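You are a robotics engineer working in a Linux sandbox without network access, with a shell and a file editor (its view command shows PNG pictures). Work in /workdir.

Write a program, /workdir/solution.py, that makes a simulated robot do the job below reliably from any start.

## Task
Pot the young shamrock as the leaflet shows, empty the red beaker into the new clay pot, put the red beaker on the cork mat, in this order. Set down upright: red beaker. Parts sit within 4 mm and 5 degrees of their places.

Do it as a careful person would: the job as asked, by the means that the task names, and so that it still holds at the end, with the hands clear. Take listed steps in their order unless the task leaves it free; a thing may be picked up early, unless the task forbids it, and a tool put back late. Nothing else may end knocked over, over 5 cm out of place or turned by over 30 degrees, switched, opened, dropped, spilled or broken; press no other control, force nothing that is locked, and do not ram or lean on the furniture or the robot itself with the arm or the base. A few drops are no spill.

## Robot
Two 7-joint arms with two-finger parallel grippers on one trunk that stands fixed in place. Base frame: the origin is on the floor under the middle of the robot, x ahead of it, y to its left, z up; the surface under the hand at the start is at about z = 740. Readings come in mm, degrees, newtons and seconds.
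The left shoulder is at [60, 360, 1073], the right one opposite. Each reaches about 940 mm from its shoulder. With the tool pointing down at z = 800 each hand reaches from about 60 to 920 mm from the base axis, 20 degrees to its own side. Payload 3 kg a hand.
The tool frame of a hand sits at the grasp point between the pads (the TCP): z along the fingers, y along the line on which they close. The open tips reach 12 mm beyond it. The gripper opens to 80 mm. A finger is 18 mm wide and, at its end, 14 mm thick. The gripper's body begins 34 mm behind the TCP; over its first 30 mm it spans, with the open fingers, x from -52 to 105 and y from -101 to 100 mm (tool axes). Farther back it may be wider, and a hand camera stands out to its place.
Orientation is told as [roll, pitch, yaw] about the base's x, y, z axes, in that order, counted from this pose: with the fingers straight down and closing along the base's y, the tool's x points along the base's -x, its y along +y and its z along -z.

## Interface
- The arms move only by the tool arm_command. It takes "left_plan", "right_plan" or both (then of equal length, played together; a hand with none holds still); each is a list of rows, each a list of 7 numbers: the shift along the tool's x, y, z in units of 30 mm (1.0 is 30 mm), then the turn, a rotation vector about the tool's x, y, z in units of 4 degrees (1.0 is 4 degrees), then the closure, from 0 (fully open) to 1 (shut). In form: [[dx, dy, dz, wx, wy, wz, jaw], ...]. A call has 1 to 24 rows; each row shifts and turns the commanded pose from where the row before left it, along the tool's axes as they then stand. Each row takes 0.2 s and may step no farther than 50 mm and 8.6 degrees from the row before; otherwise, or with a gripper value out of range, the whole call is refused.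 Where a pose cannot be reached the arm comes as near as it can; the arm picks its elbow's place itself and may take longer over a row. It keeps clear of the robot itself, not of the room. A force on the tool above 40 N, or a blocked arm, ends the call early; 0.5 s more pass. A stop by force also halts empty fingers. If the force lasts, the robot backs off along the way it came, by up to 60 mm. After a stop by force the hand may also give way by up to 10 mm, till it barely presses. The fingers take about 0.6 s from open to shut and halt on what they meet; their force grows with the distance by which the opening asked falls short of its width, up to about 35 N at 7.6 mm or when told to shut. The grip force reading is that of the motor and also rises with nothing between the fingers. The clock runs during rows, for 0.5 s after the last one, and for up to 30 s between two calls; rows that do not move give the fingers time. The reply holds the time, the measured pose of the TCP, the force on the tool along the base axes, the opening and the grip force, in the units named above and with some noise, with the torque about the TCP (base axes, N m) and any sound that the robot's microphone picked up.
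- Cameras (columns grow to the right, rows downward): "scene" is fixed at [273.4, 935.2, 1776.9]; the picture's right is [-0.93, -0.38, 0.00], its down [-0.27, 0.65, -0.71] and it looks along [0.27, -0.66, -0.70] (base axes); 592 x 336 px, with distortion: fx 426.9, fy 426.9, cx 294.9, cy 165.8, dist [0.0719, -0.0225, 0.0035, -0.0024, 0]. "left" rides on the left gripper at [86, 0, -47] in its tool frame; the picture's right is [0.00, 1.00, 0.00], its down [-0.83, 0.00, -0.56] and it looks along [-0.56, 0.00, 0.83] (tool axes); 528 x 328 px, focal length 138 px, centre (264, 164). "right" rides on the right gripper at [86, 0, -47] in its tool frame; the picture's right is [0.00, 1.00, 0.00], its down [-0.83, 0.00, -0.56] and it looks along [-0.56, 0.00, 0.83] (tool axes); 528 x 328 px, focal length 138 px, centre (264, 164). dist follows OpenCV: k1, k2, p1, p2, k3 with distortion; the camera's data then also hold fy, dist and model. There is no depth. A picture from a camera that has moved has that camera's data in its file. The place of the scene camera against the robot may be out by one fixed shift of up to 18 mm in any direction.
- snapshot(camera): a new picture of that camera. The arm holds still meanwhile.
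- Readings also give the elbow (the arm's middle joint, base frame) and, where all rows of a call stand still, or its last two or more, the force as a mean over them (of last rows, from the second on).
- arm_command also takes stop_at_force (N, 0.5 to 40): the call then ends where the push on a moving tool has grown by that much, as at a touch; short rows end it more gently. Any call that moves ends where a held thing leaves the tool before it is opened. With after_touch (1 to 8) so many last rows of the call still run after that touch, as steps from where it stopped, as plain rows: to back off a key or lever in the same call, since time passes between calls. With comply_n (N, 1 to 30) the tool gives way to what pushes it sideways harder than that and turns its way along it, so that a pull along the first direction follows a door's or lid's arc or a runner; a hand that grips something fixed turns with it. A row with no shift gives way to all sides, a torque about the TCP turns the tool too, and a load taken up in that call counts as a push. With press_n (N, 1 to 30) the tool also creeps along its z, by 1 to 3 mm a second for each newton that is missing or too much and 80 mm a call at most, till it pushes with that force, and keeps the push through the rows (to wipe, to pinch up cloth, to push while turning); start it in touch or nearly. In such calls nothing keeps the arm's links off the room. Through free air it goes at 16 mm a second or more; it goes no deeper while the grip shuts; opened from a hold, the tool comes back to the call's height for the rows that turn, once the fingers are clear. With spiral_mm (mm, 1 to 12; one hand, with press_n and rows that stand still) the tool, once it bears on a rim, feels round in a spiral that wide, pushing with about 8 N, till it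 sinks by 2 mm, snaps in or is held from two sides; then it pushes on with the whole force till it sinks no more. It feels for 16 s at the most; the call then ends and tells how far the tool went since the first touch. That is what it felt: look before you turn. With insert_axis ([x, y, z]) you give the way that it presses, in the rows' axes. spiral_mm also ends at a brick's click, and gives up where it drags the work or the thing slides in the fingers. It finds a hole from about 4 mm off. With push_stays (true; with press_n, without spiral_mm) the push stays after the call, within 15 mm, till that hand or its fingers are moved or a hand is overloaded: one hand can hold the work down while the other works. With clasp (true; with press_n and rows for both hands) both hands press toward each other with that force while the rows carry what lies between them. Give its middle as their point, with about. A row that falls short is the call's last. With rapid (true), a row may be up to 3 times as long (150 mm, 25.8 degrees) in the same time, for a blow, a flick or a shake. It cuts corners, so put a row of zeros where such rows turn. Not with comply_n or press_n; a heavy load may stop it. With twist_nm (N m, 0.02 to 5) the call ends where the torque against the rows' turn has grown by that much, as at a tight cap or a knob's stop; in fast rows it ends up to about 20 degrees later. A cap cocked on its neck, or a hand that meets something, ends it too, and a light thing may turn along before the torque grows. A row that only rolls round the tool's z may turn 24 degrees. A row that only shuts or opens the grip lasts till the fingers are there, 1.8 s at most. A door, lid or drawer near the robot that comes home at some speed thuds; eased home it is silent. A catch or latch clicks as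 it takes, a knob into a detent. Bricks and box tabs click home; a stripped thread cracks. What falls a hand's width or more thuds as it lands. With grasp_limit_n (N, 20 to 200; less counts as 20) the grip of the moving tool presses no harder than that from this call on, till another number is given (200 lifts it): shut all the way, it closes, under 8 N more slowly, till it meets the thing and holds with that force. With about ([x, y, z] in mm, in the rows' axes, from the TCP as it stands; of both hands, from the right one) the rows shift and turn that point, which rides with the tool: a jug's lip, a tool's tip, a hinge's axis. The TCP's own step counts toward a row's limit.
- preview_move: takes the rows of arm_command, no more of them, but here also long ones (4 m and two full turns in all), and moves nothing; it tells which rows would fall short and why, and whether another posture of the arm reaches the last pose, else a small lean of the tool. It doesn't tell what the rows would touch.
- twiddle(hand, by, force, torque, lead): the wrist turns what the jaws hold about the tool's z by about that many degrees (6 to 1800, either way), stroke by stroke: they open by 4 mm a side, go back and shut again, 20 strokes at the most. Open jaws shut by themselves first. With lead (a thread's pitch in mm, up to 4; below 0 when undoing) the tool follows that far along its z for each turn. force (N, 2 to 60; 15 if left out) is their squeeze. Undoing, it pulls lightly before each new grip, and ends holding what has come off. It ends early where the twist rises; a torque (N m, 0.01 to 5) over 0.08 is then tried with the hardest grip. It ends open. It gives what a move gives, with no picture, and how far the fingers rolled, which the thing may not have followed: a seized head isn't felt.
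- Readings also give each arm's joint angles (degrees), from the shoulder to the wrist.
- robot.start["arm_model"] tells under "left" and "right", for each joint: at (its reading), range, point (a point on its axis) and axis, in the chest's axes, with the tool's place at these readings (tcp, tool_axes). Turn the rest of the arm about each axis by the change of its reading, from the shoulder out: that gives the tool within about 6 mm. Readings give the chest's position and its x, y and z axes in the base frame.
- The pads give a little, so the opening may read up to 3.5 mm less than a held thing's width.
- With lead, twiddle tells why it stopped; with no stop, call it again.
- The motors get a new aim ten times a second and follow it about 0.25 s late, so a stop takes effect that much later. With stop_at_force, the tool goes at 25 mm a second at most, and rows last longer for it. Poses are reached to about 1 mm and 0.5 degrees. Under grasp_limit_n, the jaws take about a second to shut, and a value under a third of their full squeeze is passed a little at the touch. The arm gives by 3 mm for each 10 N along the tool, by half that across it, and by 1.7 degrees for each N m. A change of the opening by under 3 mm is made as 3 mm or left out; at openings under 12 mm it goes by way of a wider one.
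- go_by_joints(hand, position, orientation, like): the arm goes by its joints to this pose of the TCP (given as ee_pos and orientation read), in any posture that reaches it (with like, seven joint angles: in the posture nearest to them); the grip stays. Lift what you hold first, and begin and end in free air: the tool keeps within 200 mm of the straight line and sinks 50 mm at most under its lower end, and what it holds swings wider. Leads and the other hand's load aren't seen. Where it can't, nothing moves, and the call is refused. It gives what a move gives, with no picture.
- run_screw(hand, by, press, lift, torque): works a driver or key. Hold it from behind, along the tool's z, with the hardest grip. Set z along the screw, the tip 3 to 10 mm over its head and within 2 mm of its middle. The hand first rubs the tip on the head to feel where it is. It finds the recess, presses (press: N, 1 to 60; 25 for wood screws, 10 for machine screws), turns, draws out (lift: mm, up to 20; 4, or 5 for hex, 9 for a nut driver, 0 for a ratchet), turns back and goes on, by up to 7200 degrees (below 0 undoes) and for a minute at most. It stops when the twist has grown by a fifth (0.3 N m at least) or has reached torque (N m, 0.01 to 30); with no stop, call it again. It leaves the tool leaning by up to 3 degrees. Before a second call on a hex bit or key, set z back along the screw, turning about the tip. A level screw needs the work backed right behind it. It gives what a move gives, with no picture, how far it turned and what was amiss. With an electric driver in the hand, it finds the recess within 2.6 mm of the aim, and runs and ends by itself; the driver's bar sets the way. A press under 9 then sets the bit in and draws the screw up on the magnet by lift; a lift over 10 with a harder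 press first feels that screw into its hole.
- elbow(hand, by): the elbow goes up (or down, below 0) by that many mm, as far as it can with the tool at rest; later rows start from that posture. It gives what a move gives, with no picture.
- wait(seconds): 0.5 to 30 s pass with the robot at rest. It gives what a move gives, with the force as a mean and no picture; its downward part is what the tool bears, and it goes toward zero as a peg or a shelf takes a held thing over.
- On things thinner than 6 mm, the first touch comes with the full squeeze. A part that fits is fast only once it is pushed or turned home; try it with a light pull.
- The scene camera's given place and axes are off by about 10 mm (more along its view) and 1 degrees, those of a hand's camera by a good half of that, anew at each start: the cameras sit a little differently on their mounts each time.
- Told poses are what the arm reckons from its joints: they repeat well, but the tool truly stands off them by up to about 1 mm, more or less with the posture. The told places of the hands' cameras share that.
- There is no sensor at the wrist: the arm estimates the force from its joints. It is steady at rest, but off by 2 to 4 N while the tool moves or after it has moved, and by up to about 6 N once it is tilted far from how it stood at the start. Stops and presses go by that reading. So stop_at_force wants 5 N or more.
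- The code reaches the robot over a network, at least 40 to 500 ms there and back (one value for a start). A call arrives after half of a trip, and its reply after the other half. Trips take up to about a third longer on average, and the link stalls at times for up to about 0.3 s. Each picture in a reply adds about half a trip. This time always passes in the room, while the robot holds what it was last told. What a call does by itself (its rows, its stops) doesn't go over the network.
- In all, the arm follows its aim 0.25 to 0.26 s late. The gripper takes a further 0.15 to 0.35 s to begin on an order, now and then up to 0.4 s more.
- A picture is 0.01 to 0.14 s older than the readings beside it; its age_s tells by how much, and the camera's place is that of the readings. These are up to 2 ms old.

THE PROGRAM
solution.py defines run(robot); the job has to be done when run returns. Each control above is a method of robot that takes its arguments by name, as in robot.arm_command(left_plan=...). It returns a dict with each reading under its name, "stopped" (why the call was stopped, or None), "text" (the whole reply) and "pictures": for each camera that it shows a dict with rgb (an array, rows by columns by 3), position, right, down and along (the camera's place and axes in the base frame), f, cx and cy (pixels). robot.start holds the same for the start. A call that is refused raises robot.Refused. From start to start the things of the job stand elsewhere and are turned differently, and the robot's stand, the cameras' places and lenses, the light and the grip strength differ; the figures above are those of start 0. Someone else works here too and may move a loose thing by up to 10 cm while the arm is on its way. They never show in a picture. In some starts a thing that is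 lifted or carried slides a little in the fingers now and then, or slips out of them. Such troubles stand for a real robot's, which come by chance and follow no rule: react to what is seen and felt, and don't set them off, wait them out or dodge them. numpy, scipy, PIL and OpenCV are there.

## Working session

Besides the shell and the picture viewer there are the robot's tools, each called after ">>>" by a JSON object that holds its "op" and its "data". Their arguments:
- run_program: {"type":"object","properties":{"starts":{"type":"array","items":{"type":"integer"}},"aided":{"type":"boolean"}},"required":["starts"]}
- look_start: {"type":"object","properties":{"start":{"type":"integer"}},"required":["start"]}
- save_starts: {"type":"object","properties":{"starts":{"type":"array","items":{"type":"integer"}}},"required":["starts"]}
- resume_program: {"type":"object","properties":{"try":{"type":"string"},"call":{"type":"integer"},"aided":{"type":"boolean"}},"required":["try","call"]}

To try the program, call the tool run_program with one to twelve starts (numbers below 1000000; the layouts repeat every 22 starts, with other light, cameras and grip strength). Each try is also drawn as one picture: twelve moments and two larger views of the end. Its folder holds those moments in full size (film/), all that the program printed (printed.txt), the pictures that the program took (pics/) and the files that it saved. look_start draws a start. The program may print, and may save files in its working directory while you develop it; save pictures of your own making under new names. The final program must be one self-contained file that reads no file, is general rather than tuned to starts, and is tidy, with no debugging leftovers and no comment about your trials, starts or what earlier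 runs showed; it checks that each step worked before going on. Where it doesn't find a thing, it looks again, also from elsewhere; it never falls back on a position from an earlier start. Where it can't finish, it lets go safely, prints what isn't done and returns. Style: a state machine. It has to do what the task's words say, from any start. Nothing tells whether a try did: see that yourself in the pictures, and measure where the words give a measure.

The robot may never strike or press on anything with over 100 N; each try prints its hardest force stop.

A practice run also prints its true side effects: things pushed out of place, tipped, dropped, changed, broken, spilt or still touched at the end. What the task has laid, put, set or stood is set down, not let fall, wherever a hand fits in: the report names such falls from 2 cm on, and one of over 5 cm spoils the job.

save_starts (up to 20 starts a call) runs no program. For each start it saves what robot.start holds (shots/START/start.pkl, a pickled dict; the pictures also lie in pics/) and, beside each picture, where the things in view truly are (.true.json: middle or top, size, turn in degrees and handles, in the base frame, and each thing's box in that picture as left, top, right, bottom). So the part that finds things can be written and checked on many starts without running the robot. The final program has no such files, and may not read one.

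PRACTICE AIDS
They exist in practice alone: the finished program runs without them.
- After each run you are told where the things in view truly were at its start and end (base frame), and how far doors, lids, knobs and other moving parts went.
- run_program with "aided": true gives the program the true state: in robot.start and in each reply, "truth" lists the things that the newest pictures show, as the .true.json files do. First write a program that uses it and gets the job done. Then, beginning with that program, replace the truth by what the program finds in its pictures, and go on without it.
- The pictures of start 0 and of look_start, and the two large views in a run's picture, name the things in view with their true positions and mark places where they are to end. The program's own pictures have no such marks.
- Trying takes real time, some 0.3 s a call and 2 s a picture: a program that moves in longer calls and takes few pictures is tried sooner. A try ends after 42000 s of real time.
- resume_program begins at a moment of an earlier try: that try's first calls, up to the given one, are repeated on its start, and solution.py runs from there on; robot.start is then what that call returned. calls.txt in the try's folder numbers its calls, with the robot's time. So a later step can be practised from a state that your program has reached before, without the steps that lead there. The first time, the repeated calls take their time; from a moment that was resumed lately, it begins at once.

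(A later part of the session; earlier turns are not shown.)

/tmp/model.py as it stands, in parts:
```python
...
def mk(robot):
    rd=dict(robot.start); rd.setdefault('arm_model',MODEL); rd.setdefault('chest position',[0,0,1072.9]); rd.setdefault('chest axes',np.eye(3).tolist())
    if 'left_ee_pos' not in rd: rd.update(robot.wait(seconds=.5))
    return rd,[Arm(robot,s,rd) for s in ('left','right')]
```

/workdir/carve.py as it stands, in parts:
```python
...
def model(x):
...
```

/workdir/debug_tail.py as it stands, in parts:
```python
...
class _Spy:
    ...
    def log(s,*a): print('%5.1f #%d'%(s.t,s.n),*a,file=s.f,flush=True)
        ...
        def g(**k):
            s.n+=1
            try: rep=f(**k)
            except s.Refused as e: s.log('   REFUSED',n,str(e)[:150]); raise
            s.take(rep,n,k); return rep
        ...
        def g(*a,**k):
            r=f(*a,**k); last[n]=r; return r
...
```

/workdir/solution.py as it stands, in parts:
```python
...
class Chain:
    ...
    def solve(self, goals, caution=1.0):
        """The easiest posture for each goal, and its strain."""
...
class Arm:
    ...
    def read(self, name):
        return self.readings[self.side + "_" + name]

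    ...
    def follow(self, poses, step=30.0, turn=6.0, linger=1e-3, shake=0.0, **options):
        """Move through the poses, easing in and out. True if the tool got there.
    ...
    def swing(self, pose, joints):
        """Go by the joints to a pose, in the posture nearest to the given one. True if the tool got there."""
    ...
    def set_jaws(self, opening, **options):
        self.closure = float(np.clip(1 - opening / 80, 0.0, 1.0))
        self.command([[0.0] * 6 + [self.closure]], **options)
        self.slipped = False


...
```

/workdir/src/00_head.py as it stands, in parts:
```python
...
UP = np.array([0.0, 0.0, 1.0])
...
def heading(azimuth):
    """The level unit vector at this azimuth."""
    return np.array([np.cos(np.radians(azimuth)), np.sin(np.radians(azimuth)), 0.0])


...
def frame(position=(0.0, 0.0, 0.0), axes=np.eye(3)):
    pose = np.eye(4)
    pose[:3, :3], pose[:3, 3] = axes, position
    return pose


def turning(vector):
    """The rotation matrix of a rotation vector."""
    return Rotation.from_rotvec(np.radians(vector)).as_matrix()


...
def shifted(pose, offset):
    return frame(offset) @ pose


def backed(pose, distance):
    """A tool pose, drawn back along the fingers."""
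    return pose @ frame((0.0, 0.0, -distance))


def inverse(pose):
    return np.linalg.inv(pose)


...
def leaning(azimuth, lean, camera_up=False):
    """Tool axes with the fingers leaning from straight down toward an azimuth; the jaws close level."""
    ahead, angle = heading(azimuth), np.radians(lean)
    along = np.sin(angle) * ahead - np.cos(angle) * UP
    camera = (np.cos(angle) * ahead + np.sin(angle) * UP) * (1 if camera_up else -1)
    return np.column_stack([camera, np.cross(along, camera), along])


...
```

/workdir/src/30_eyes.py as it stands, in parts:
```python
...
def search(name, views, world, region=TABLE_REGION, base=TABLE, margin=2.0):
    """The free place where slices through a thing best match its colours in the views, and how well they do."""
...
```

>>> {"op": "run_program", "data": {"starts": [0,1,2,3,4,5], "aided": true}}

```text
start 0: the program ran to its end; ended at 419 s after 236 calls; force stops 0; side effects: none; picture: runs/081_start0/film.png
truly, at the start (base frame, mm): wooden pot stand middle [799.0, -62.0, 750.0], turned -110.0 degrees; yellow name label middle [611.0, -185.0, 769.0], turned -66.0 degrees; glazed saucer middle [638.0, 170.0, 753.0], turned -9.0 degrees; new clay pot middle [815.0, 155.0, 783.0], turned -90.0 degrees; drainage disc middle [842.0, 308.0, 746.0], turned -101.0 degrees; coir disc middle [613.0, 445.0, 747.0], turned 102.0 degrees; young shamrock middle [736.0, -259.0, 763.0], turned -36.0 degrees; red beaker middle [878.0, -312.0, 810.0], turned -62.0 degrees; cork mat top [658.0, -388.0, 745.0], turned 8.0 degrees; fourth young leaf tuft middle [711.0, -267.0, 836.0], turned to 0.0 degrees (shut -45.0, open 60.0); third young leaf tuft middle [720.0, -239.0, 838.0], turned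 to 0.0 degrees (shut -45.0, open 60.0); fifth young leaf tuft middle [735.0, -287.0, 834.0], turned to 0.0 degrees (shut -45.0, open 60.0); second young leaf tuft middle [752.0, -237.0, 834.0], turned to 0.0 degrees (shut -45.0, open 60.0); first young leaf tuft middle [764.0, -270.0, 830.0], turned to 0.0 degrees (shut -45.0, open 60.0); little label block middle [611.0, -185.0, 750.0], turned -66.0 degrees; cork mat middle [658.0, -388.0, 743.0], turned 8.0 degrees
truly, at the end (base frame, mm): wooden pot stand middle [799.0, -62.0, 750.0], turned -110.0 degrees; yellow name label middle [717.0, -32.0, 769.0], turned -110.0 degrees; glazed saucer middle [814.0, -67.0, 759.0], turned -14.0 degrees; new clay pot middle [815.0, -67.0, 795.0], turned -92.0 degrees; young shamrock middle [820.0, -65.0, 807.0], turned -3.0 degrees; red beaker middle [658.0, -387.0, 816.0], turned -86.0 degrees; cork mat top [658.0, -388.0, 745.0], turned 8.0 degrees
truly, parts that move: fourth young leaf tuft turns from -45 (shut) to 60 (open) degrees: 0 at the start, -11 to 0 on the way, -0.2 at the end; third young leaf tuft turns from -45 (shut) to 60 (open) degrees: 0 at the start, 0 to 0.1 on the way, 0 at the end; fifth young leaf tuft turns from -45 (shut) to 60 (open) degrees: 0 at the start, -1.9 to 0 on the way, -0.7 at the end; second young leaf tuft turns from -45 (shut) to 60 (open) degrees: 0 at the start, -22.1 to 0 on the way, -0.3 at the end; first young leaf tuft turns from -45 (shut) to 60 (open) degrees: 0 at the start, 0 to 0 on the way, -0 at the end
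drainage disc: 9 mm off its place

start 1: the program ran to its end; ended at 458 s after 241 calls; force stops 0; side effects: none; picture: runs/081_start1/film.png
truly, at the start (base frame, mm): wooden pot stand middle [815.0, -55.0, 750.0], turned -97.0 degrees; yellow name label middle [632.0, -222.0, 769.0], turned -104.0 degrees; glazed saucer middle [592.0, 110.0, 753.0], turned 177.0 degrees; new clay pot middle [826.0, 201.0, 783.0], turned -81.0 degrees; drainage disc middle [592.0, 293.0, 746.0], turned -47.0 degrees; coir disc middle [780.0, 340.0, 747.0], turned 86.0 degrees; young shamrock middle [804.0, -223.0, 763.0], turned 8.0 degrees; red beaker middle [842.0, -348.0, 810.0], turned -130.0 degrees; cork mat top [652.0, -360.0, 745.0], turned 30.0 degrees; third young leaf tuft middle [779.0, -219.0, 838.0], turned to 0.0 degrees (shut -45.0, open 60.0); little label block middle [632.0, -222.0, 750.0], turned -104.0 degrees; fourth young leaf tuft middle [792.0, -246.0, 836.0], turned to 0.0 degrees (shut -45.0, open 60.0); cork mat middle [652.0, -360.0, 743.0], turned 30.0 degrees; second young leaf tuft middle [800.0, -195.0, 834.0], turned to 0.0 degrees (shut -45.0, open 60.0); fifth young leaf tuft middle [823.0, -243.0, 834.0], turned to 0.0 degrees (shut -45.0, open 60.0); first young leaf tuft middle [831.0, -211.0, 830.0], turned to 0.0 degrees (shut -45.0, open 60.0)
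truly, at the end (base frame, mm): wooden pot stand middle [815.0, -55.0, 750.0], turned -97.0 degrees; yellow name label middle [728.0, -44.0, 769.0], turned -97.0 degrees; glazed saucer middle [832.0, -58.0, 759.0], turned -176.0 degrees; new clay pot middle [832.0, -58.0, 795.0], turned -104.0 degrees; coir disc middle [834.0, -59.0, 777.0], turned 154.0 degrees; young shamrock middle [834.0, -57.0, 807.0], turned 6.0 degrees; red beaker middle [653.0, -360.0, 816.0], turned -145.0 degrees; cork mat top [652.0, -360.0, 745.0], turned 30.0 degrees
truly, parts that move: third young leaf tuft turns from -45 (shut) to 60 (open) degrees: 0 at the start, 0 to 0.6 on the way, 0.4 at the end; fourth young leaf tuft turns from -45 (shut) to 60 (open) degrees: 0 at the start, -12.3 to 0 on the way, -0.3 at the end; second young leaf tuft turns from -45 (shut) to 60 (open) degrees: 0 at the start, -21.2 to 0 on the way, -0.3 at the end; fifth young leaf tuft turns from -45 (shut) to 60 (open) degrees: 0 at the start, -0.7 to 0 on the way, -0.7 at the end; first young leaf tuft turns from -45 (shut) to 60 (open) degrees: 0 at the start, 0 to 0 on the way, -0 at the end

start 2: the program ran to its end; ended at 466 s after 245 calls; force stops 0; side effects: none; picture: runs/081_start2/film.png
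truly, at the start (base frame, mm): wooden pot stand middle [787.0, 32.0, 750.0], turned 7.0 degrees; yellow name label middle [623.0, -75.0, 769.0], turned -109.0 degrees; glazed saucer middle [629.0, 288.0, 753.0], turned 36.0 degrees; new clay pot middle [857.0, 389.0, 783.0], turned 113.0 degrees; drainage disc middle [569.0, 468.0, 746.0], turned 135.0 degrees; coir disc middle [691.0, 504.0, 747.0], turned -70.0 degrees; young shamrock middle [805.0, -151.0, 763.0], turned 12.0 degrees; red beaker middle [783.0, -391.0, 810.0], turned 35.0 degrees; cork mat top [647.0, -246.0, 745.0], turned -43.0 degrees; third young leaf tuft middle [780.0, -150.0, 838.0], turned to 0.0 degrees (shut -45.0, open 60.0); fourth young leaf tuft middle [794.0, -176.0, 836.0], turned to 0.0 degrees (shut -45.0, open 60.0); cork mat middle [647.0, -246.0, 743.0], turned -43.0 degrees; fifth young leaf tuft middle [825.0, -170.0, 834.0], turned to 0.0 degrees (shut -45.0, open 60.0); second young leaf tuft middle [799.0, -124.0, 834.0], turned to 0.0 degrees (shut -45.0, open 60.0); first young leaf tuft middle [831.0, -138.0, 830.0], turned to 0.0 degrees (shut -45.0, open 60.0); little label block middle [623.0, -75.0, 750.0], turned -109.0 degrees
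truly, at the end (base frame, mm): wooden pot stand middle [787.0, 32.0, 750.0], turned 7.0 degrees; yellow name label middle [798.0, -55.0, 769.0], turned 6.0 degrees; glazed saucer middle [786.0, 47.0, 759.0], turned 45.0 degrees; new clay pot middle [787.0, 48.0, 795.0], turned 90.0 degrees; coir disc middle [787.0, 46.0, 777.0], turned -106.0 degrees; young shamrock middle [788.0, 49.0, 807.0], turned 22.0 degrees; red beaker middle [645.0, -246.0, 816.0], turned 51.0 degrees; cork mat top [647.0, -246.0, 745.0], turned -43.0 degrees
truly, parts that move: third young leaf tuft turns from -45 (shut) to 60 (open) degrees: 0 at the start, 0 to 1.8 on the way, 0.1 at the end; fourth young leaf tuft turns from -45 (shut) to 60 (open) degrees: 0 at the start, -12.2 to 0.7 on the way, 0.3 at the end; fifth young leaf tuft turns from -45 (shut) to 60 (open) degrees: 0 at the start, -0.7 to 0.1 on the way, -0.7 at the end; second young leaf tuft turns from -45 (shut) to 60 (open) degrees: 0 at the start, -21.1 to 0 on the way, -0.2 at the end; first young leaf tuft turns from -45 (shut) to 60 (open) degrees: 0 at the start, 0 to 0 on the way, 0 at the end

start 3: the program ran to its end; ended at 422 s after 228 calls; force stops 0; side effects: none; picture: runs/081_start3/film.png
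truly, at the start (base frame, mm): wooden pot stand middle [741.0, 20.0, 750.0], turned -89.0 degrees; yellow name label middle [632.0, -127.0, 769.0], turned -100.0 degrees; glazed saucer middle [639.0, 271.0, 753.0], turned -81.0 degrees; new clay pot middle [852.0, 247.0, 783.0], turned -76.0 degrees; drainage disc middle [782.0, 441.0, 746.0], turned -102.0 degrees; coir disc middle [615.0, 434.0, 747.0], turned 7.0 degrees; young shamrock middle [670.0, -422.0, 763.0], turned 180.0 degrees; red beaker middle [753.0, -165.0, 810.0], turned 157.0 degrees; cork mat top [625.0, -265.0, 745.0], turned -118.0 degrees; fifth young leaf tuft middle [655.0, -400.0, 834.0], turned to 0.0 degrees (shut -45.0, open 60.0); fourth young leaf tuft middle [686.0, -401.0, 836.0], turned to 0.0 degrees (shut -45.0, open 60.0); first young leaf tuft middle [642.0, -430.0, 830.0], turned to 0.0 degrees (shut -45.0, open 60.0); third young leaf tuft middle [695.0, -429.0, 838.0], turned to 0.0 degrees (shut -45.0, open 60.0); second young leaf tuft middle [670.0, -450.0, 834.0], turned to 0.0 degrees (shut -45.0, open 60.0)
truly, at the end (base frame, mm): wooden pot stand middle [741.0, 20.0, 750.0], turned -89.0 degrees; yellow name label middle [654.0, 19.0, 769.0], turned -89.0 degrees; glazed saucer middle [758.0, 20.0, 759.0], turned -124.0 degrees; new clay pot middle [758.0, 20.0, 795.0], turned -71.0 degrees; young shamrock middle [758.0, 20.0, 807.0], turned 125.0 degrees; red beaker middle [625.0, -266.0, 816.0], turned 175.0 degrees; cork mat top [625.0, -265.0, 745.0], turned -118.0 degrees
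truly, parts that move: fifth young leaf tuft turns from -45 (shut) to 60 (open) degrees: 0 at the start, -0.7 to 0 on the way, -0.7 at the end; fourth young leaf tuft turns from -45 (shut) to 60 (open) degrees: 0 at the start, -12.7 to 0 on the way, -0.3 at the end; first young leaf tuft turns from -45 (shut) to 60 (open) degrees: 0 at the start, -0.1 to 0 on the way, -0.1 at the end; third young leaf tuft turns from -45 (shut) to 60 (open) degrees: 0 at the start, 0 to 1.7 on the way, 0.5 at the end; second young leaf tuft turns from -45 (shut) to 60 (open) degrees: 0 at the start, -20.7 to 0 on the way, -0.4 at the end
drainage disc: 5 mm off its place

start 4: the program ran to its end; ended at 383 s after 223 calls; force stops 0; side effects: none; picture: runs/081_start4/film.png
truly, at the start (base frame, mm): wooden pot stand middle [677.0, 42.0, 750.0], turned -63.0 degrees; yellow name label middle [623.0, -138.0, 769.0], turned -99.0 degrees; glazed saucer middle [651.0, 270.0, 753.0], turned -168.0 degrees; new clay pot middle [854.0, 396.0, 783.0], turned 87.0 degrees; drainage disc middle [583.0, 439.0, 746.0], turned -116.0 degrees; coir disc middle [717.0, 411.0, 747.0], turned 50.0 degrees; young shamrock middle [745.0, -314.0, 763.0], turned 125.0 degrees; red beaker middle [787.0, -162.0, 810.0], turned 85.0 degrees; cork mat top [589.0, -290.0, 745.0], turned -87.0 degrees; first young leaf tuft middle [722.0, -296.0, 830.0], turned to 0.0 degrees (shut -45.0, open 60.0); second young leaf tuft middle [723.0, -330.0, 834.0], turned to 0.0 degrees (shut -45.0, open 60.0); fifth young leaf tuft middle [754.0, -288.0, 834.0], turned to 0.0 degrees (shut -45.0, open 60.0); third young leaf tuft middle [754.0, -338.0, 838.0], turned to 0.0 degrees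 (shut -45.0, open 60.0); fourth young leaf tuft middle [772.0, -314.0, 836.0], turned to 0.0 degrees (shut -45.0, open 60.0); little label block middle [623.0, -138.0, 750.0], turned -99.0 degrees; cork mat middle [589.0, -290.0, 743.0], turned -87.0 degrees
truly, at the end (base frame, mm): wooden pot stand middle [677.0, 42.0, 750.0], turned -63.0 degrees; yellow name label middle [599.0, 3.0, 769.0], turned -63.0 degrees; glazed saucer middle [689.0, 49.0, 759.0], turned 159.0 degrees; new clay pot middle [690.0, 50.0, 795.0], turned 39.0 degrees; young shamrock middle [689.0, 48.0, 807.0], turned 160.0 degrees; red beaker middle [589.0, -292.0, 816.0], turned 88.0 degrees; cork mat top [589.0, -290.0, 745.0], turned -87.0 degrees
truly, parts that move: first young leaf tuft turns from -45 (shut) to 60 (open) degrees: 0 at the start, -2 to 0 on the way, -0.6 at the end; second young leaf tuft turns from -45 (shut) to 60 (open) degrees: 0 at the start, -17.8 to 0 on the way, -0.6 at the end; fifth young leaf tuft turns from -45 (shut) to 60 (open) degrees: 0 at the start, -33.2 to 0 on the way, -0.5 at the end; third young leaf tuft turns from -45 (shut) to 60 (open) degrees: 0 at the start, -0.2 to 0 on the way, -0.2 at the end; fourth young leaf tuft turns from -45 (shut) to 60 (open) degrees: 0 at the start, -0.7 to 0 on the way, -0.7 at the end

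start 5: the program ran to its end; ended at 654 s after 332 calls; force stops 0; side effects: none; picture: runs/081_start5/film.png
truly, at the start (base frame, mm): wooden pot stand middle [825.0, -74.0, 750.0], turned -103.0 degrees; yellow name label middle [619.0, -177.0, 769.0], turned -100.0 degrees; glazed saucer middle [604.0, 239.0, 753.0], turned -179.0 degrees; new clay pot middle [765.0, 288.0, 783.0], turned 89.0 degrees; drainage disc middle [590.0, 386.0, 746.0], turned -158.0 degrees; coir disc middle [742.0, 449.0, 747.0], turned -146.0 degrees; young shamrock middle [622.0, -1.0, 763.0], turned 142.0 degrees; red beaker middle [863.0, -316.0, 810.0], turned 91.0 degrees; cork mat top [653.0, -369.0, 745.0], turned -50.0 degrees; fifth young leaf tuft middle [624.0, 27.0, 834.0], turned to 0.0 degrees (shut -45.0, open 60.0); first young leaf tuft middle [595.0, 11.0, 830.0], turned to 0.0 degrees (shut -45.0, open 60.0); fourth young leaf tuft middle [648.0, 7.0, 836.0], turned to 0.0 degrees (shut -45.0, open 60.0); second young leaf tuft middle [605.0, -23.0, 834.0], turned to 0.0 degrees (shut -45.0, open 60.0); third young leaf tuft middle [637.0, -21.0, 838.0], turned to 0.0 degrees (shut -45.0, open 60.0); little label block middle [619.0, -177.0, 750.0], turned -100.0 degrees; cork mat middle [653.0, -369.0, 743.0], turned -50.0 degrees
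truly, at the end (base frame, mm): wooden pot stand middle [825.0, -74.0, 750.0], turned -103.0 degrees; yellow name label middle [740.0, -54.0, 769.0], turned -103.0 degrees; glazed saucer middle [841.0, -79.0, 759.0], turned 171.0 degrees; new clay pot middle [841.0, -78.0, 795.0], turned -11.0 degrees; young shamrock middle [841.0, -77.0, 807.0], turned 158.0 degrees; red beaker middle [652.0, -368.0, 816.0], turned 72.0 degrees; cork mat top [653.0, -369.0, 745.0], turned -50.0 degrees
truly, parts that move: fifth young leaf tuft turns from -45 (shut) to 60 (open) degrees: 0 at the start, -28.9 to 0 on the way, -0.5 at the end; first young leaf tuft turns from -45 (shut) to 60 (open) degrees: 0 at the start, -4.1 to 0 on the way, -0.6 at the end; fourth young leaf tuft turns from -45 (shut) to 60 (open) degrees: 0 at the start, 0 to 0 on the way, 0 at the end; second young leaf tuft turns from -45 (shut) to 60 (open) degrees: 0 at the start, -18.5 to 0 on the way, -0.6 at the end; third young leaf tuft turns from -45 (shut) to 60 (open) degrees: 0 at the start, 0 to 0.1 on the way, 0.1 at the end
```

```bash
cd /workdir && python3 lg.py 081; grep -hE "SETTLE|REL (drai|coir)|judge.*disc|weigh_up.*" runs/081_start0/log.txt | head -40; for s in 1 2 3 4 5; do echo $s; grep -hE "SETTLE|REL (drai|coir)|judge.*disc" runs/081_start$s/log.txt | cut -c7-; done
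```

```text
### 081_start0 sauR1 sauR1 potL1 draL6 coiL9 shaR2 labL0 beaR0 pour@269
#27 MOVED saucer [-41. -45. 1.] tilt 0 tcp [ 111. -358. 161.] -> [-85. 24. 50.] x3
#28 confirm v12 saucer False s0.02/223 e(43.7,48.9,-0.9)
#33 seek v14 saucer True e(0.6,-0.1,-0.9)
#99 MOVED drainage [ 8. -2. -38.] tilt 0 tcp [-3. 2. 11.] -> [-3. 1. 12.]
#130 MOVED coir [ -2. 2. -31.] tilt 0 tcp [-3. 2. 19.] -> [-4. 2. 19.]
END  [] ['drainage: 9 mm off its place'] sauc (-0.4,-0.2) pot (-0.8,0.7) drai (-2.2,7.7) coir (-4.3,1.6) sham (-4.4,4.8) labe (-0.1,0.2) beak (0.1,1)
### 081_start1 sauR1 potL1 draR6 draR6 coiL8 shaR2 labL0 beaR0 pour@269
#81 confirm v26 drainage False s0.77/3600 e(4.4,6,-0.5)
#84 seek v27 drainage True e(0.5,-0.9,-0.5)
END  sauc (0.9,1.2) pot (0.9,1.2) drai (1,0.2) coir (1.7,3.3) sham (-0.3,3.1) labe (-0.3,-0.2) beak (0.9,-0.5)
### 081_start2 sauL1 potL0 draL1 coiL0 shaR2 shaR2 labR0 beaR0 pour@254
END  sauc (0.8,-1) pot (1.9,-0.1) drai (-0.2,-0.9) coir (1.7,-2.1) sham (3.1,0.8) labe (0.3,-0.2) beak (-1.5,-1.4)
### 081_start3 sauL0 potL0 draL0 coiL1 shaR2 labL0 beaR0 pour@224
#93 MOVED drainage [ -1. -6. -27.] tilt 0 tcp [-0. -0. 12.] -> [-0. -0. 12.]
END  [] ['drainage: 5 mm off its place'] sauc (0.3,1) pot (0.3,1) drai (4.3,-0.1) coir (2.3,1) sham (0.3,1) labe (-0.5,0.5) beak (0.9,0.5)
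### 081_start4 sauL1 potL1 draL0 coiL1 shaR0 labL0 beaR0 pour@209
#115 MOVED coir [ -2. -2. -16.] tilt 0 tcp [-1. -0. 12.] -> [-0. -0. 12.]
END  sauc (-0.8,-2.1) pot (-1.2,-0.8) drai (-0.8,-2.1) coir (-0.4,-3.5) sham (0.1,-2.6) labe (-0.7,0.3) beak (2,-0.1)
### 081_start5 sauR1 sauR0 potL1* potR1 potR1 draL3* draR4 coiL1* coiR4 shaR0 labL0 beaR0 pour@119
#27 MOVED saucer [ 10. -56. 1.] tilt 0 tcp [ 5. -168. 161.] -> [-86. 23. 53.] x3
#28 confirm v12 saucer False s0.05/215 e(-11.4,71.1,-0.9)
#33 seek v14 saucer True e(0.7,-1.7,-0.9)
END  sauc (1.3,0.7) pot (0.3,0.5) drai (2.2,0.9) coir (0.3,0.5) sham (-0.7,0.3) labe (-0.4,0.2) beak (-1.4,-0.1)
 75.3 #43 weigh_up v18 True o6.6 priore(-0.3,-0.1,2.0 t1/3) s0.93/193 e(-0.7,0.3,-0.2 t3/3) 
 79.1 #45 weigh_up v19 True o6.3 priore(0.0,1.0,3.5 t0/2) s0.87/193 e(0.1,0.8,-0.3 t2/2) 
 80.7 #47 weigh_up v20 True o6.3 priore(-0.3,0.6,0.6) s0.92/193 e(-0.2,0.4,0.5) 
106.7 #65 weigh_up v25 True o6.0 priore(-1.4,-2.3,0.1 t1/1) s0.95/220 e(-0.2,0.2,-0.1 t1/1) 
109.7 #67 weigh_up v26 True o6.0 priore(0.2,0.6,0.4 t0/1) s0.90/221 e(-0.3,0.3,0.4 t0/1) 
148.0 #86 SETTLE 0 0.10 0.3
152.1 #89 weigh_up v31 True o53.7 priore(0.6,0.2,-0.9) s0.27/95 e(0.6,0.1,0.2) 
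157.0 #91 weigh_up v32 True o53.7 priore(0.8,0.0,0.1) s0.56/95 e(0.8,0.2,0.0) 
166.7 #98 SETTLE 5 0.09 0.3
170.8 #101 REL drai g6 o53.7 t0 0.2 -0.2 0.5 > -8.0 0.6 -37.5
182.8 #106 judge drainage disc TRUEMISS (-2.2,7.7) z759 tilt0 todo 5 ['drainage disc: 9 mm off its place'] 
200.6 #116 SETTLE 0 0.09 0.5
204.3 #119 weigh_up v37 True o53.7 priore(-0.1,1.1,-0.3) s1.00/113 e(0.2,0.9,0.2) 
213.0 #122 weigh_up v38 True o52.5 priore(0.6,0.6,6.3 t0/2) s0.54/112 e(1.9,0.7,6.7 t0/2) 
215.0 #124 weigh_up v39 True o52.5 priore(0.8,-0.1,6.8 t0/2) s0.62/112 e(1.9,-0.2,4.9 t0/2) 
222.1 #129 SETTLE 3 0.20 0.6
226.2 #132 REL coir g9 o52.5 t2 -1.3 0.3 -5.0 > -3.9 -0.9 -36.0
235.4 #137 judge coir disc TRUEMISS (-3.3,1.9) z771 tilt0 todo 4 ['drainage disc: 9 mm off its place'] 
254.5 #149 weigh_up v44 True o34.8 priore(-3.6,-2.8,0.3 y-2) s0.97/71 e(0.1,0.1,0.3 y-2 t1/0) 
257.9 #151 weigh_up v45 True o34.8 priore(0.2,-0.4,-0.3 y-2) s0.97/71 e(0.3,-0.2,-0.4 y-2) 
273.6 #158 judge shamrock TRUEMISS (-3.4,5.1) z784 tilt0 todo 3 ['drainage disc: 9 mm off its place'] 
292.2 #170 weigh_up v50 True o56.1 priore(0.0,1.3,0.0 y-1) s0.97/129 e(0.8,1.5,0.2 y-0 t1/0) 
295.4 #172 weigh_up v51 True o56.1 priore(0.6,0.9,-0.4 y-0 t0/1) s0.84/128 e(-0.1,1.0,-0.6 y-0 t0/1) 
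304.0 #178 judge label TRUEMISS (-0.1,0.2) z747 tilt0 todo 2 ['drainage disc: 9 mm off its place'] 
331.6 #200 weigh_up v61 True o52.8 priore(-0.3,-0.1,-0.3) s0.88/143 e(0.5,-0.6,-0.0 t1/0) 
336.3 #202 weigh_up v62 True o52.8 priore(0.6,-0.4,0.3 t0/1) s0.89/140 e(0.4,-0.4,0.3 t0/1) 
378.8 #213 weigh_up v63 True o52.5 priore(-0.2,-0.6,0.5) s0.92/140 e(-0.3,-0.6,0.6) 
382.5 #215 weigh_up v64 True o52.5 priore(0.0,-0.1,0.0) s0.87/143 e(0.4,-0.4,-0.1) 
399.7 #226 judge beaker TRUEMISS (0.1,1.0) z746 tilt0 todo 0 ['drainage disc: 9 mm off its place'] 
1
#84 judge drainage disc TRUEMISS (-318.2,-279.7) z740 tilt0 todo 6  
#95 SETTLE 1 0.14 0.1
#105 SETTLE 3 0.20 0.8
#108 REL drai g6 o53.6 t0 -0.4 -0.0 0.5 > -0.4 -0.0 -41.5
#113 judge drainage disc TRUEMISS (0.9,1.2) z759 tilt0 todo 5  
#125 SETTLE 3 0.22 0.6
#132 SETTLE 0 0.13 0.4
#135 REL coir g8 o53.3 t0 -2.7 -0.3 0.0 > -3.5 0.3 -32.0
#140 judge coir disc TRUEMISS (1.7,3.3) z771 tilt0 todo 4  
2
#80 SETTLE 4 0.20 0.5
#90 SETTLE 3 0.10 0.4
#93 REL drai g1 o53.6 t0 1.4 1.2 0.5 > 1.4 1.2 -27.5
#98 judge drainage disc TRUEMISS (-0.2,-0.9) z759 tilt0 todo 5  
#107 SETTLE 2 0.14 0.2
#119 SETTLE 3 0.22 0.9
#122 REL coir g0 o53.3 t1 0.8 1.7 0.0 > 1.0 0.3 -14.0
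#127 judge coir disc TRUEMISS (0.7,-2.0) z771 tilt0 todo 4  
3
#77 SETTLE 4 0.14 0.1
#92 SETTLE 0 0.14 0.6
#95 REL drai g0 o53.7 t0 -1.9 0.4 -0.5 > 0.7 -5.1 -27.5
#100 judge drainage disc TRUEMISS (5.3,-0.1) z759 tilt0 todo 5 ['drainage disc: 5 mm off its place'] 
#110 SETTLE 0 0.00 0.3
#120 SETTLE 3 0.20 0.4
#123 REL coir g1 o54.1 t0 -0.5 -0.5 0.0 > -1.7 0.2 -18.0
#128 judge coir disc TRUEMISS (2.3,1.0) z771 tilt0 todo 4 ['drainage disc: 5 mm off its place'] 
#150 judge shamrock TRUEMISS (1.3,3.0) z784 tilt0 todo 3 ['drainage disc: 5 mm off its place'] 
#170 judge label TRUEMISS (-0.5,0.5) z747 tilt0 todo 2 ['drainage disc: 5 mm off its place'] 
#218 judge beaker TRUEMISS (0.9,0.5) z746 tilt0 todo 0 ['drainage disc: 5 mm off its place'] 
4
#76 SETTLE 3 0.20 0.3
#84 SETTLE 1 0.10 0.7
#87 REL drai g0 o53.5 t0 -0.1 0.4 0.5 > 0.1 -0.6 -27.5
#92 judge drainage disc TRUEMISS (-0.8,-2.1) z759 tilt0 todo 5  
#106 SETTLE 4 0.22 0.8
#114 SETTLE 1 0.14 0.4
#117 REL coir g1 o53.7 t0 1.3 0.6 0.0 > -0.8 -1.3 -16.0
#122 judge coir disc TRUEMISS (-0.4,-3.5) z771 tilt0 todo 4  
5
#127 SETTLE 3 0.20 0.2
#137 REL drai g3 o53.6 t0 -1.4 -0.4 0.5 > 0.0 0.0 0.5
#139 judge drainage disc TRUEMISS (-187.9,-331.3) z740 tilt0 todo 6  
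#155 SETTLE 4 0.19 0.6
#163 SETTLE 1 0.10 0.5
#166 REL drai g4 o53.5 t0 -0.0 0.2 0.5 > 0.0 -0.8 -35.5
#171 judge drainage disc TRUEMISS (2.2,0.9) z759 tilt0 todo 5  
#183 SETTLE 3 0.22 0.2
#193 REL coir g1 o53.6 t0 -1.2 0.7 1.0 > -1.2 0.7 1.0
#195 judge coir disc TRUEMISS (-186.7,-332.1) z740 tilt0 todo 5  
#207 SETTLE 0 0.10 0.5
#218 SETTLE 4 0.22 0.3
#221 REL coir g4 o53.3 t0 0.2 0.8 0.0 > 0.2 0.8 -22.0
#226 judge coir disc TRUEMISS (1.3,0.7) z771 tilt0 todo 4  
```

```bash
cd /workdir && cat > /tmp/r1.py <<'E'
import re,glob,numpy as np
R={}
for f in sorted(glob.glob('/workdir/runs/*/log.txt')):
    for l in open(f):
        m=re.search(r'REL (drai|coir) g(\d+) o([\d.]+) t(\d+) (\S+) (\S+) (\S+) > (\S+) (\S+) (\S+)',l)
        if m:
            v=[float(x) for x in m.groups()[1:]]; d=np.subtract(v[6:9],v[3:6])
            if d[2]<-8: R.setdefault(m[1],[]).append((v[0],f.split('/')[-2].replace('_start','_'),v[2],v[3],v[4],*d))
for k,r in R.items():
    print(k,len(r))
    for x in sorted(r): print('  g%d %s t%d pre(%.1f,%.1f) d(%.1f,%.1f) h%.0f'%x, '*' if np.hypot(x[5],x[6])>2.8 else '')
E
python3 /tmp/r1.py; cat /tmp/s6.py; wc -l runs/07[3-9]*/log.txt
```

```text
drai 19
  g0 081_3 t0 pre(-1.9,0.4) d(2.6,-5.5) h-27 *
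  g0 081_4 t0 pre(-0.1,0.4) d(0.2,-1.0) h-28 
  g1 052_12 t0 pre(2.2,-0.6) d(-0.2,0.9) h-29 
  g1 052_13 t0 pre(-1.0,0.2) d(0.0,0.0) h-28 
  g1 068_16 t0 pre(0.5,-0.8) d(0.0,0.0) h-29 
  g1 068_18 t0 pre(1.3,0.2) d(-1.8,-1.3) h-30 
  g1 068_19 t0 pre(-0.4,0.6) d(0.1,-4.5) h-27 *
  g1 081_2 t0 pre(1.4,1.2) d(0.0,0.0) h-28 
  g2 052_10 t0 pre(0.8,-0.1) d(0.0,0.0) h-32 
  g2 068_15 t0 pre(0.7,1.2) d(-1.2,-2.9) h-29 *
  g2 068_17 t0 pre(2.0,-0.3) d(-0.3,1.4) h-32 
  g2 068_20 t0 pre(2.4,-0.4) d(0.0,0.0) h-32 
  g3 052_8 t0 pre(-0.4,-1.4) d(0.3,-1.4) h-31 
  g4 052_11 t0 pre(-0.9,-0.7) d(0.1,1.4) h-34 
  g4 068_14 t0 pre(1.5,1.0) d(0.6,0.8) h-35 
  g4 068_21 t0 pre(2.1,-0.1) d(0.8,-0.4) h-34 
  g4 081_5 t0 pre(-0.0,0.2) d(0.0,-1.0) h-36 
  g6 081_0 t0 pre(0.2,-0.2) d(-8.2,0.8) h-38 *
  g6 081_1 t0 pre(-0.4,-0.0) d(0.0,0.0) h-42 
coir 19
  g0 052_12 t0 pre(1.6,-1.1) d(-0.5,2.2) h-17 
  g0 052_13 t0 pre(-0.4,0.4) d(0.1,-1.0) h-17 
  g0 081_2 t1 pre(0.8,1.7) d(0.2,-1.4) h-14 
  g1 068_16 t0 pre(1.0,-0.8) d(-1.0,-2.1) h-17 
  g1 068_20 t0 pre(0.6,0.3) d(0.0,0.0) h-16 
  g1 081_3 t0 pre(-0.5,-0.5) d(-1.2,0.7) h-18 
  g1 081_4 t0 pre(1.3,0.6) d(-2.1,-1.9) h-16 *
  g2 068_17 t0 pre(0.1,-0.6) d(0.0,0.0) h-21 
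  g3 068_15 t0 pre(-2.3,-1.1) d(-0.1,-1.0) h-17 
  g4 081_5 t0 pre(0.2,0.8) d(0.0,0.0) h-22 
  g5 068_14 t0 pre(1.1,0.4) d(-0.1,-1.0) h-23 
  g6 068_18 t0 pre(2.8,-0.5) d(0.0,0.0) h-30 
  g7 068_21 t7 pre(-1.7,-1.1) d(1.3,-1.9) h-28 
  g8 068_19 t0 pre(-0.6,-0.8) d(0.0,0.0) h-33 
  g8 081_1 t0 pre(-2.7,-0.3) d(-0.8,0.6) h-32 
  g9 052_10 t0 pre(0.3,-2.6) d(0.4,0.9) h-37 
  g9 052_11 t0 pre(0.2,0.0) d(-0.6,1.3) h-35 
  g9 052_8 t0 pre(-0.9,0.4) d(1.4,-2.6) h-36 *
  g9 081_0 t2 pre(-1.3,0.3) d(-2.6,-1.2) h-31 *
import sys,glob,numpy as np,itertools
A=np.vstack([np.loadtxt(f) for p in sys.argv[2:] for f in glob.glob('/workdir/runs/%s*/log.txt'%p)]); cols=[int(c) for c in sys.argv[1].split(',')]
for k in sorted({tuple(r) for r in A[:,cols].tolist()}):
    B=A[(A[:,cols]==k).all(1)]; r=np.hypot(B[:,6],B[:,7]); print(k,'n',len(B),'mean %.2f %.2f rms %.2f %.2f'%(*B[:,6:8].mean(0),*np.sqrt((B[:,6:8]**2).mean(0))),'>2: %.0f%% >3: %.0f%% max %.1f'%(100*(r>2.1).mean(),100*(r>3).mean(),r.max()))
  360 runs/073_start16/log.txt
  121 runs/074_start19/log.txt
  600 runs/075_start15/log.txt
   70 runs/077_start19/log.txt
   74 runs/078_start19/log.txt
 1225 total
```

```bash
cd /workdir && head -3 runs/077_start19/log.txt; tail -3 runs/077_start19/solution.py; echo; sort -k1,1n -k4,4g runs/078_start19/log.txt | awk '{print $1,$4,$5,$6,"|",$7,$8,"|",$10,$11,$12,$13}' | column -c 200; ls runs/079*/ runs/076*/ | head -20
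```

```text
1 1 0 7 53.6 3 2.0 2.4 -28.0
1 0 0 0 54.0 0 0.0 0.0 -27.0
0 1 0 0 53.9 0 0.0 -0.1 -28.0
NAME='drainage disc'; SEED=3; N=1000; H=28; LEANS=(0,0,7); LIMIT=420; PMOVE=.5
def staged(*s): return lambda arm:[arm.set_jaws(x) for x in s]
VARS=[staged(57,62)]

runs/076_start19/:
calls.txt
film
film.png
pics
printed.txt
solution.py

runs/079_start19/:
calls.txt
film
film.png
pics
printed.txt
solution.pybash: column: command not found
```

```bash
cd /workdir && sort -k1,1n -k4,4g runs/078_start19/log.txt | awk '{printf "%s %s t%s | %s %s | %s %s %s %s\n", $1,$4,$6,$7,$8,$10,$11,$12,$13}' | paste - - ; tail -4 runs/078_start19/solution.py
```

```text
0 -2.0 t2 | 0.1 -5.1 | -0.1 0.3 2.0 0.1	0 -2.0 t2 | -1.5 -4.7 | 0.2 0.0 1.8 -0.1
0 -2.0 t2 | -0.2 -3.0 | 0.0 0.2 1.8 0.3	0 -2.0 t2 | -0.5 -4.1 | 0.0 -0.2 2.3 0.0
0 -2.0 t2 | 0.7 -2.3 | 0.0 0.2 2.2 0.2	0 -2.0 t2 | -1.2 -3.9 | 0.3 -0.1 1.9 0.0
0 -2.0 t2 | -1.3 -4.3 | -0.4 0.1 1.8 0.2	0 -1.0 t1 | -1.7 8.9 | 0.0 -0.2 0.9 -0.1
0 -1.0 t1 | 1.3 -3.2 | 0.0 0.0 0.7 0.1	0 -1.0 t1 | -0.4 -2.5 | -0.1 0.3 1.0 0.3
0 -1.0 t1 | 0.7 9.5 | -0.1 0.2 1.0 0.4	0 -0.5 t1 | -1.0 -0.3 | -0.3 0.0 0.4 0.1
0 -0.5 t0 | 0.0 -0.4 | 0.1 -0.0 0.5 0.2	0 -0.5 t1 | 0.1 0.7 | -0.1 0.4 0.6 0.1
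0 -0.5 t0 | 0.2 0.7 | 0.3 0.3 0.7 0.5	0 -0.5 t1 | -1.3 -4.2 | -0.1 0.4 0.6 0.2
0 -0.0 t0 | -1.0 -0.1 | -0.2 -0.1 -0.2 -0.1	0 -0.0 t0 | -1.0 0.3 | -0.2 -0.1 -0.2 -0.1
0 -0.0 t0 | 0.0 0.2 | -0.5 0.1 -0.5 0.1	0 -0.0 t0 | 0.2 -0.9 | -0.1 -0.2 -0.1 -0.2
0 -0.0 t0 | -1.9 0.4 | 0.2 0.0 0.2 0.0	0 -0.0 t0 | 0.0 -0.0 | 0.1 -0.3 0.2 -0.2
0 -0.0 t0 | 1.0 0.2 | 0.1 0.3 0.1 0.1	0 -0.0 t0 | -0.2 -1.0 | 0.0 0.2 -0.0 0.3
0 -0.0 t0 | 0.0 -2.0 | -0.3 -0.1 0.1 0.1	0 0.0 t0 | -0.1 -0.9 | -0.2 -0.1 -0.2 -0.1
0 0.0 t0 | 0.0 -0.1 | 0.3 -0.2 0.3 -0.2	0 0.0 t0 | 0.0 0.0 | 0.0 -0.1 0.0 -0.1
0 0.0 t0 | 0.0 0.1 | -0.2 0.2 -0.2 0.2	0 0.0 t0 | 0.0 -0.0 | 0.1 0.1 0.0 0.1
0 0.0 t0 | 0.0 -0.0 | 0.1 0.2 0.1 0.2	0 0.0 t0 | 0.9 -1.2 | 0.2 -0.1 0.2 -0.1
0 0.0 t0 | 1.0 0.0 | -0.1 -0.2 -0.1 -0.2	0 0.0 t0 | -0.0 -1.0 | -0.1 -0.0 -0.1 -0.0
0 0.0 t0 | 0.0 -0.0 | 0.1 0.1 0.1 0.1	0 0.0 t0 | 1.0 0.0 | -0.1 -0.2 -0.1 -0.2
0 0.0 t0 | -0.8 -1.1 | -0.1 -0.0 -0.1 0.1	0 0.5 t0 | -0.8 1.5 | -0.3 0.1 -0.2 0.1
0 0.5 t0 | 0.9 1.2 | -0.2 -0.1 -0.2 -0.1	0 0.5 t1 | -0.1 1.3 | -0.3 0.2 -0.8 -0.0
0 0.5 t1 | 0.0 0.3 | -0.1 -0.0 -0.6 -0.3	0 0.5 t1 | -0.8 1.4 | -0.1 -0.2 -0.5 -0.5
0 0.5 t0 | 0.0 0.2 | -0.1 0.0 -0.4 0.4	0 0.5 t1 | 0.1 -1.6 | -0.1 0.1 -0.9 -0.1
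0 0.5 t0 | -1.0 -0.1 | -0.0 -0.1 -0.4 0.0	0 1.0 t1 | 1.8 -9.7 | -0.2 -0.1 -0.8 0.0
0 1.0 t1 | 0.5 -3.6 | -0.1 -0.1 -0.8 -0.1	0 1.0 t1 | -6.1 -10.1 | 0.1 -0.3 -0.6 -0.3
0 1.0 t1 | -0.2 2.6 | -0.5 0.2 -1.1 0.0	0 1.0 t1 | 0.2 -1.6 | -0.2 -0.2 -0.9 -0.3
0 1.0 t1 | 0.0 -8.5 | -0.1 -0.2 -1.0 0.0	0 1.0 t1 | 0.0 0.4 | -0.2 0.3 -0.9 0.2
0 2.0 t1 | -1.1 1.7 | -0.3 -0.2 -1.8 -0.1	0 2.0 t2 | -0.8 6.9 | 0.4 -0.1 -2.0 -0.3
0 2.0 t2 | 1.0 6.3 | -0.3 0.1 -1.8 0.1	0 2.0 t2 | -0.2 6.0 | -0.4 0.2 -2.2 0.3
0 2.0 t2 | 0.1 4.9 | -0.1 -0.0 -2.0 0.1	0 2.0 t2 | 0.3 5.7 | 0.2 -0.1 -1.6 0.0
1 -1.0 t1 | 10.4 -0.6 | 0.1 0.1 0.3 -0.6	1 -1.0 t1 | 4.0 -0.8 | -0.2 -0.1 -0.2 -1.0
1 -0.5 t1 | -1.1 -0.9 | -0.2 -0.1 0.1 -0.5	1 -0.5 t0 | 0.0 0.2 | -0.1 -0.0 -0.4 -0.4
1 -0.0 t0 | 0.0 0.0 | -0.1 0.1 -0.1 0.1	1 -0.0 t0 | -0.1 -1.0 | 0.1 -0.2 0.1 -0.2
1 0.0 t0 | 1.0 0.1 | 0.2 -0.1 0.2 0.0	1 0.0 t0 | -0.2 -1.0 | 0.0 -0.3 0.0 -0.2
1 0.0 t0 | 1.0 1.0 | -0.1 0.2 -0.1 0.2	1 0.5 t1 | 1.0 -0.2 | 0.1 0.2 0.1 0.7
1 0.5 t1 | 5.0 0.5 | 0.0 0.0 -0.1 0.7	1 0.5 t0 | 0.0 -1.0 | -0.1 0.4 -0.1 0.4
1 1.0 t1 | -6.9 -1.0 | -0.1 -0.1 0.0 0.8	1 1.0 t1 | 1.0 0.2 | -0.1 0.2 -0.2 0.9
1 2.0 t2 | 2.0 -0.6 | 0.0 0.0 0.3 1.9	1 2.0 t2 | 3.7 -1.9 | -0.1 0.1 0.3 1.8
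NAME='drainage disc'; SEED=4; N=1000; H=28; LIMIT=330; TILT=(0,.5,1,2); PY=.25
def staged(*s): return lambda arm:[arm.set_jaws(x) for x in s]
none=lambda arm,end:0
VARS=[(none,staged(57,62))]
```

```bash
cd /workdir
cat > /tmp/x_t.py <<'E'
import os as _os
def run(robot):
    rd,arms=mk(robot); rng=np.random.default_rng(SEED); f=open('log.txt','w'); t0=_os.times().elapsed
    def T(k=NAME):
        t=[t for t in rd['truth'] if t['name']==k][0]; T.tilt=t['tilt']; T.yaw=t['yaw']; return np.array(t['centre'],float)
    arm=arms[0]
    tool=frame((600,300,1050),leaning(0,0)); arm.swing(tool,arm.chain.solve(tool[None])[0][0]); robot.snapshot(camera='left'); rd.update(robot.wait(seconds=.5))
    A=T(); B=T('glazed saucer'); spots=[(A*(1,1,0)+UP*740),(B*(1,1,0)+UP*745)]; where=0; half=6
    tool=frame(spots[0]+UP*200,leaning(0,0)); arm.follow([tool]); arm.set_jaws(70)
    for k in range(N):
        b=T(); off=rng.normal(0,.8,3)*(1,1,0); V=VARS[k%len(VARS)]; L=V.get('lean',0); depth=V.get('depth',4); az=rng.uniform(-15,15)
        if T.tilt>3 or k and np.linalg.norm((b-spots[1])[:2])>24: print('lost',b,T.tilt); break
        tool=backed(frame((b[0],b[1],spots[where][2]+2*half-depth),leaning(az,L)),10)@frame(off)
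        arm.follow([shifted(tool,UP*15),tool] if k==0 else [tool],step=20); arm.set_jaws(0,grasp_limit_n=20)
        P=arm.pose; c=T(); where=1; aim=spots[where]+UP*(half+V.get('H',H))+rng.uniform(-.5,.5,3)
        R=P[:3,:3]@turning((0,V.get('pitch',0)+rng.normal(0,JIT),0)); R=turning(heading(az)*(V.get('roll',0)+rng.normal(0,JIT)))@R
        end=frame(aim,R)@inverse(frame(c,P[:3,:3]))@P
        arm.follow([shifted(P,UP*70),shifted(end,UP*50),end] if k==0 else [shifted(P,UP*V.get('H',H)*.6),end],step=20,turn=8)
        a=T(); o=arm.opening; tl=T.tilt
        for x in V.get('rel',(57,62)): arm.set_jaws(x)
        b=T(); arm.closure=1-70/80
        print(k%len(VARS),0,0,0,o,tl,'%.1f %.1f %.1f'%((b-a)@heading(az),(b-a)@heading(az+90),(b-a)[2]),file=f,flush=True)
        if _os.times().elapsed-t0>LIMIT: break
NAME='drainage disc'; SEED=4; N=1000; H=28; LIMIT=280; JIT=.3
E
cat > /tmp/xt.sh <<'E'
#!/bin/bash
cd /workdir; (cat src/*.py /tmp/model.py /tmp/x_t.py; echo "$1") > solution.py; python3 -m py_compile solution.py
E
cat > /tmp/s7.py <<'E'
import sys,glob,numpy as np
for p in sys.argv[1:]:
  fs=sorted(glob.glob('/workdir/runs/%s*/log.txt'%p)); ns={}; exec(open(fs[0].replace('log.txt','solution.py')).read().strip().split('\n')[-1],ns)
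  A=[np.loadtxt(f,ndmin=2) for f in fs]
  for k,V in enumerate(ns['VARS']):
    Bs=[a[a[:,0]==k] for a in A if len(a)]; B=np.vstack(Bs); d=B[:,6:8]; r=np.hypot(*(d-np.median(d,0)).T)
    print(' '.join('%s=%s'%x for x in V.items()),'n',len(B),'t%.0f'%B[:,5].mean(),'med %.1f %.1f sd %.1f %.1f'%(*np.median(d,0),*d.std(0)),'>2.5:%d max %.1f'%((r>2.5).sum(),r.max()),'|',' '.join('%.1f,%.1f'%tuple(b[:,6:8].mean(0)) for b in Bs if len(b)) if len(Bs)>1 else '')
E
chmod +x /tmp/xt.sh; /tmp/xt.sh 'VARS=[dict(lean=p,pitch=p) for p in (3,5,8,12,18,25)]+[dict(roll=r) for r in (3,6,10)]'; python3 - <<'E'
exec(open('/workdir/src/00_head.py').read())
print((leaning(0,10)@turning((0,10,0))).round(2), leaning(0,0).round(2))
E
```

```text
[[-1.  0.  0.]
 [ 0.  1.  0.]
 [-0.  0. -1.]] [[-1. -0.  0.]
 [-0.  1.  0.]
 [-0.  0. -1.]]
```

>>> {"op": "run_program", "data": {"starts": [19,15], "aided": true}}

```text
start 19: the program ran to its end; ended at 461 s after 295 calls; force stops 0; side effects: none; picture: runs/082_start19/film.png
truly, at the start (base frame, mm): wooden pot stand middle [766.0, 30.0, 750.0], turned -2.0 degrees; yellow name label middle [616.0, -68.0, 769.0], turned -73.0 degrees; glazed saucer middle [581.0, 285.0, 753.0], turned -114.0 degrees; new clay pot middle [802.0, 271.0, 783.0], turned -66.0 degrees; drainage disc middle [566.0, 469.0, 746.0], turned 144.0 degrees; coir disc middle [919.0, 421.0, 747.0], turned 4.0 degrees; young shamrock middle [877.0, -241.0, 763.0], turned 70.0 degrees; red beaker middle [754.0, -204.0, 810.0], turned -40.0 degrees; cork mat top [777.0, -384.0, 745.0], turned -10.0 degrees
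truly, at the end (base frame, mm): wooden pot stand middle [766.0, 30.0, 750.0], turned -2.0 degrees; yellow name label middle [616.0, -68.0, 769.0], turned -73.0 degrees; glazed saucer middle [581.0, 285.0, 754.0], turned -114.0 degrees; new clay pot middle [802.0, 271.0, 783.0], turned -66.0 degrees; drainage disc middle [581.0, 284.0, 752.0], turned 158.0 degrees; coir disc middle [919.0, 421.0, 747.0], turned 4.0 degrees; young shamrock middle [877.0, -241.0, 763.0], turned 70.0 degrees; red beaker middle [754.0, -204.0, 810.0], turned -40.0 degrees; cork mat top [777.0, -384.0, 745.0], turned -10.0 degrees; little label block middle [616.0, -68.0, 750.0], turned -73.0 degrees

start 15: the program ran to its end; ended at 461 s after 275 calls; force stops 0; side effects: none; picture: runs/082_start15/film.png
truly, at the start (base frame, mm): wooden pot stand middle [812.0, -82.0, 750.0], turned -110.0 degrees; yellow name label middle [609.0, -144.0, 769.0], turned -70.0 degrees; glazed saucer middle [604.0, 166.0, 753.0], turned 111.0 degrees; new clay pot middle [829.0, 148.0, 783.0], turned -73.0 degrees; drainage disc middle [755.0, 321.0, 746.0], turned 152.0 degrees; coir disc middle [630.0, 384.0, 747.0], turned 109.0 degrees; young shamrock middle [803.0, -316.0, 763.0], turned 89.0 degrees; red beaker middle [762.0, -401.0, 810.0], turned 75.0 degrees; cork mat top [651.0, -374.0, 745.0], turned -86.0 degrees; second young leaf tuft middle [775.0, -316.0, 834.0], turned to 0.0 degrees (shut -45.0, open 60.0); third young leaf tuft middle [795.0, -341.0, 838.0], turned to 0.0 degrees (shut -45.0, open 60.0); first young leaf tuft middle [795.0, -288.0, 830.0], turned to 0.0 degrees (shut -45.0, open 60.0); little label block middle [609.0, -144.0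, 750.0], turned -70.0 degrees; cork mat middle [651.0, -374.0, 743.0], turned -86.0 degrees; fifth young leaf tuft middle [826.0, -301.0, 834.0], turned to 0.0 degrees (shut -45.0, open 60.0); fourth young leaf tuft middle [824.0, -333.0, 836.0], turned to 0.0 degrees (shut -45.0, open 60.0)
truly, at the end (base frame, mm): wooden pot stand middle [812.0, -82.0, 750.0], turned -110.0 degrees; yellow name label middle [609.0, -144.0, 769.0], turned -70.0 degrees; glazed saucer middle [604.0, 166.0, 754.0], turned 111.0 degrees; new clay pot middle [829.0, 148.0, 783.0], turned -73.0 degrees; drainage disc middle [604.0, 165.0, 752.0], turned 121.0 degrees; coir disc middle [630.0, 384.0, 747.0], turned 109.0 degrees; young shamrock middle [803.0, -316.0, 763.0], turned 89.0 degrees; red beaker middle [762.0, -401.0, 810.0], turned 75.0 degrees; cork mat top [651.0, -374.0, 745.0], turned -86.0 degrees; little label block middle [609.0, -144.0, 750.0], turned -70.0 degrees; second young leaf tuft middle [775.0, -316.0, 834.0], turned to 0.0 degrees (shut -45.0, open 60.0); third young leaf tuft middle [795.0, -341.0, 838.0], turned to 0.0 degrees (shut -45.0, open 60.0); first young leaf tuft middle [795.0, -288.0, 830.0], turned to 0.0 degrees (shut -45.0, open 60.0); cork mat middle [651.0, -374.0, 743.0], turned -86.0 degrees; fifth young leaf tuft middle [826.0, -301.0, 834.0], turned to 0.0 degrees (shut -45.0, open 60.0); fourth young leaf tuft middle [824.0, -333.0, 836.0], turned to 0.0 degrees (shut -45.0, open 60.0)
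truly, parts that move: second young leaf tuft turns from -45 (shut) to 60 (open) degrees: 0 at the start, 0 to 0 on the way, 0 at the end; third young leaf tuft turns from -45 (shut) to 60 (open) degrees: 0 at the start, 0 to 0 on the way, 0 at the end; first young leaf tuft turns from -45 (shut) to 60 (open) degrees: 0 at the start, 0 to 0 on the way, 0 at the end; fifth young leaf tuft turns from -45 (shut) to 60 (open) degrees: 0 at the start, 0 to 0 on the way, 0 at the end; fourth young leaf tuft turns from -45 (shut) to 60 (open) degrees: 0 at the start, 0 to 0 on the way, 0 at the end
```

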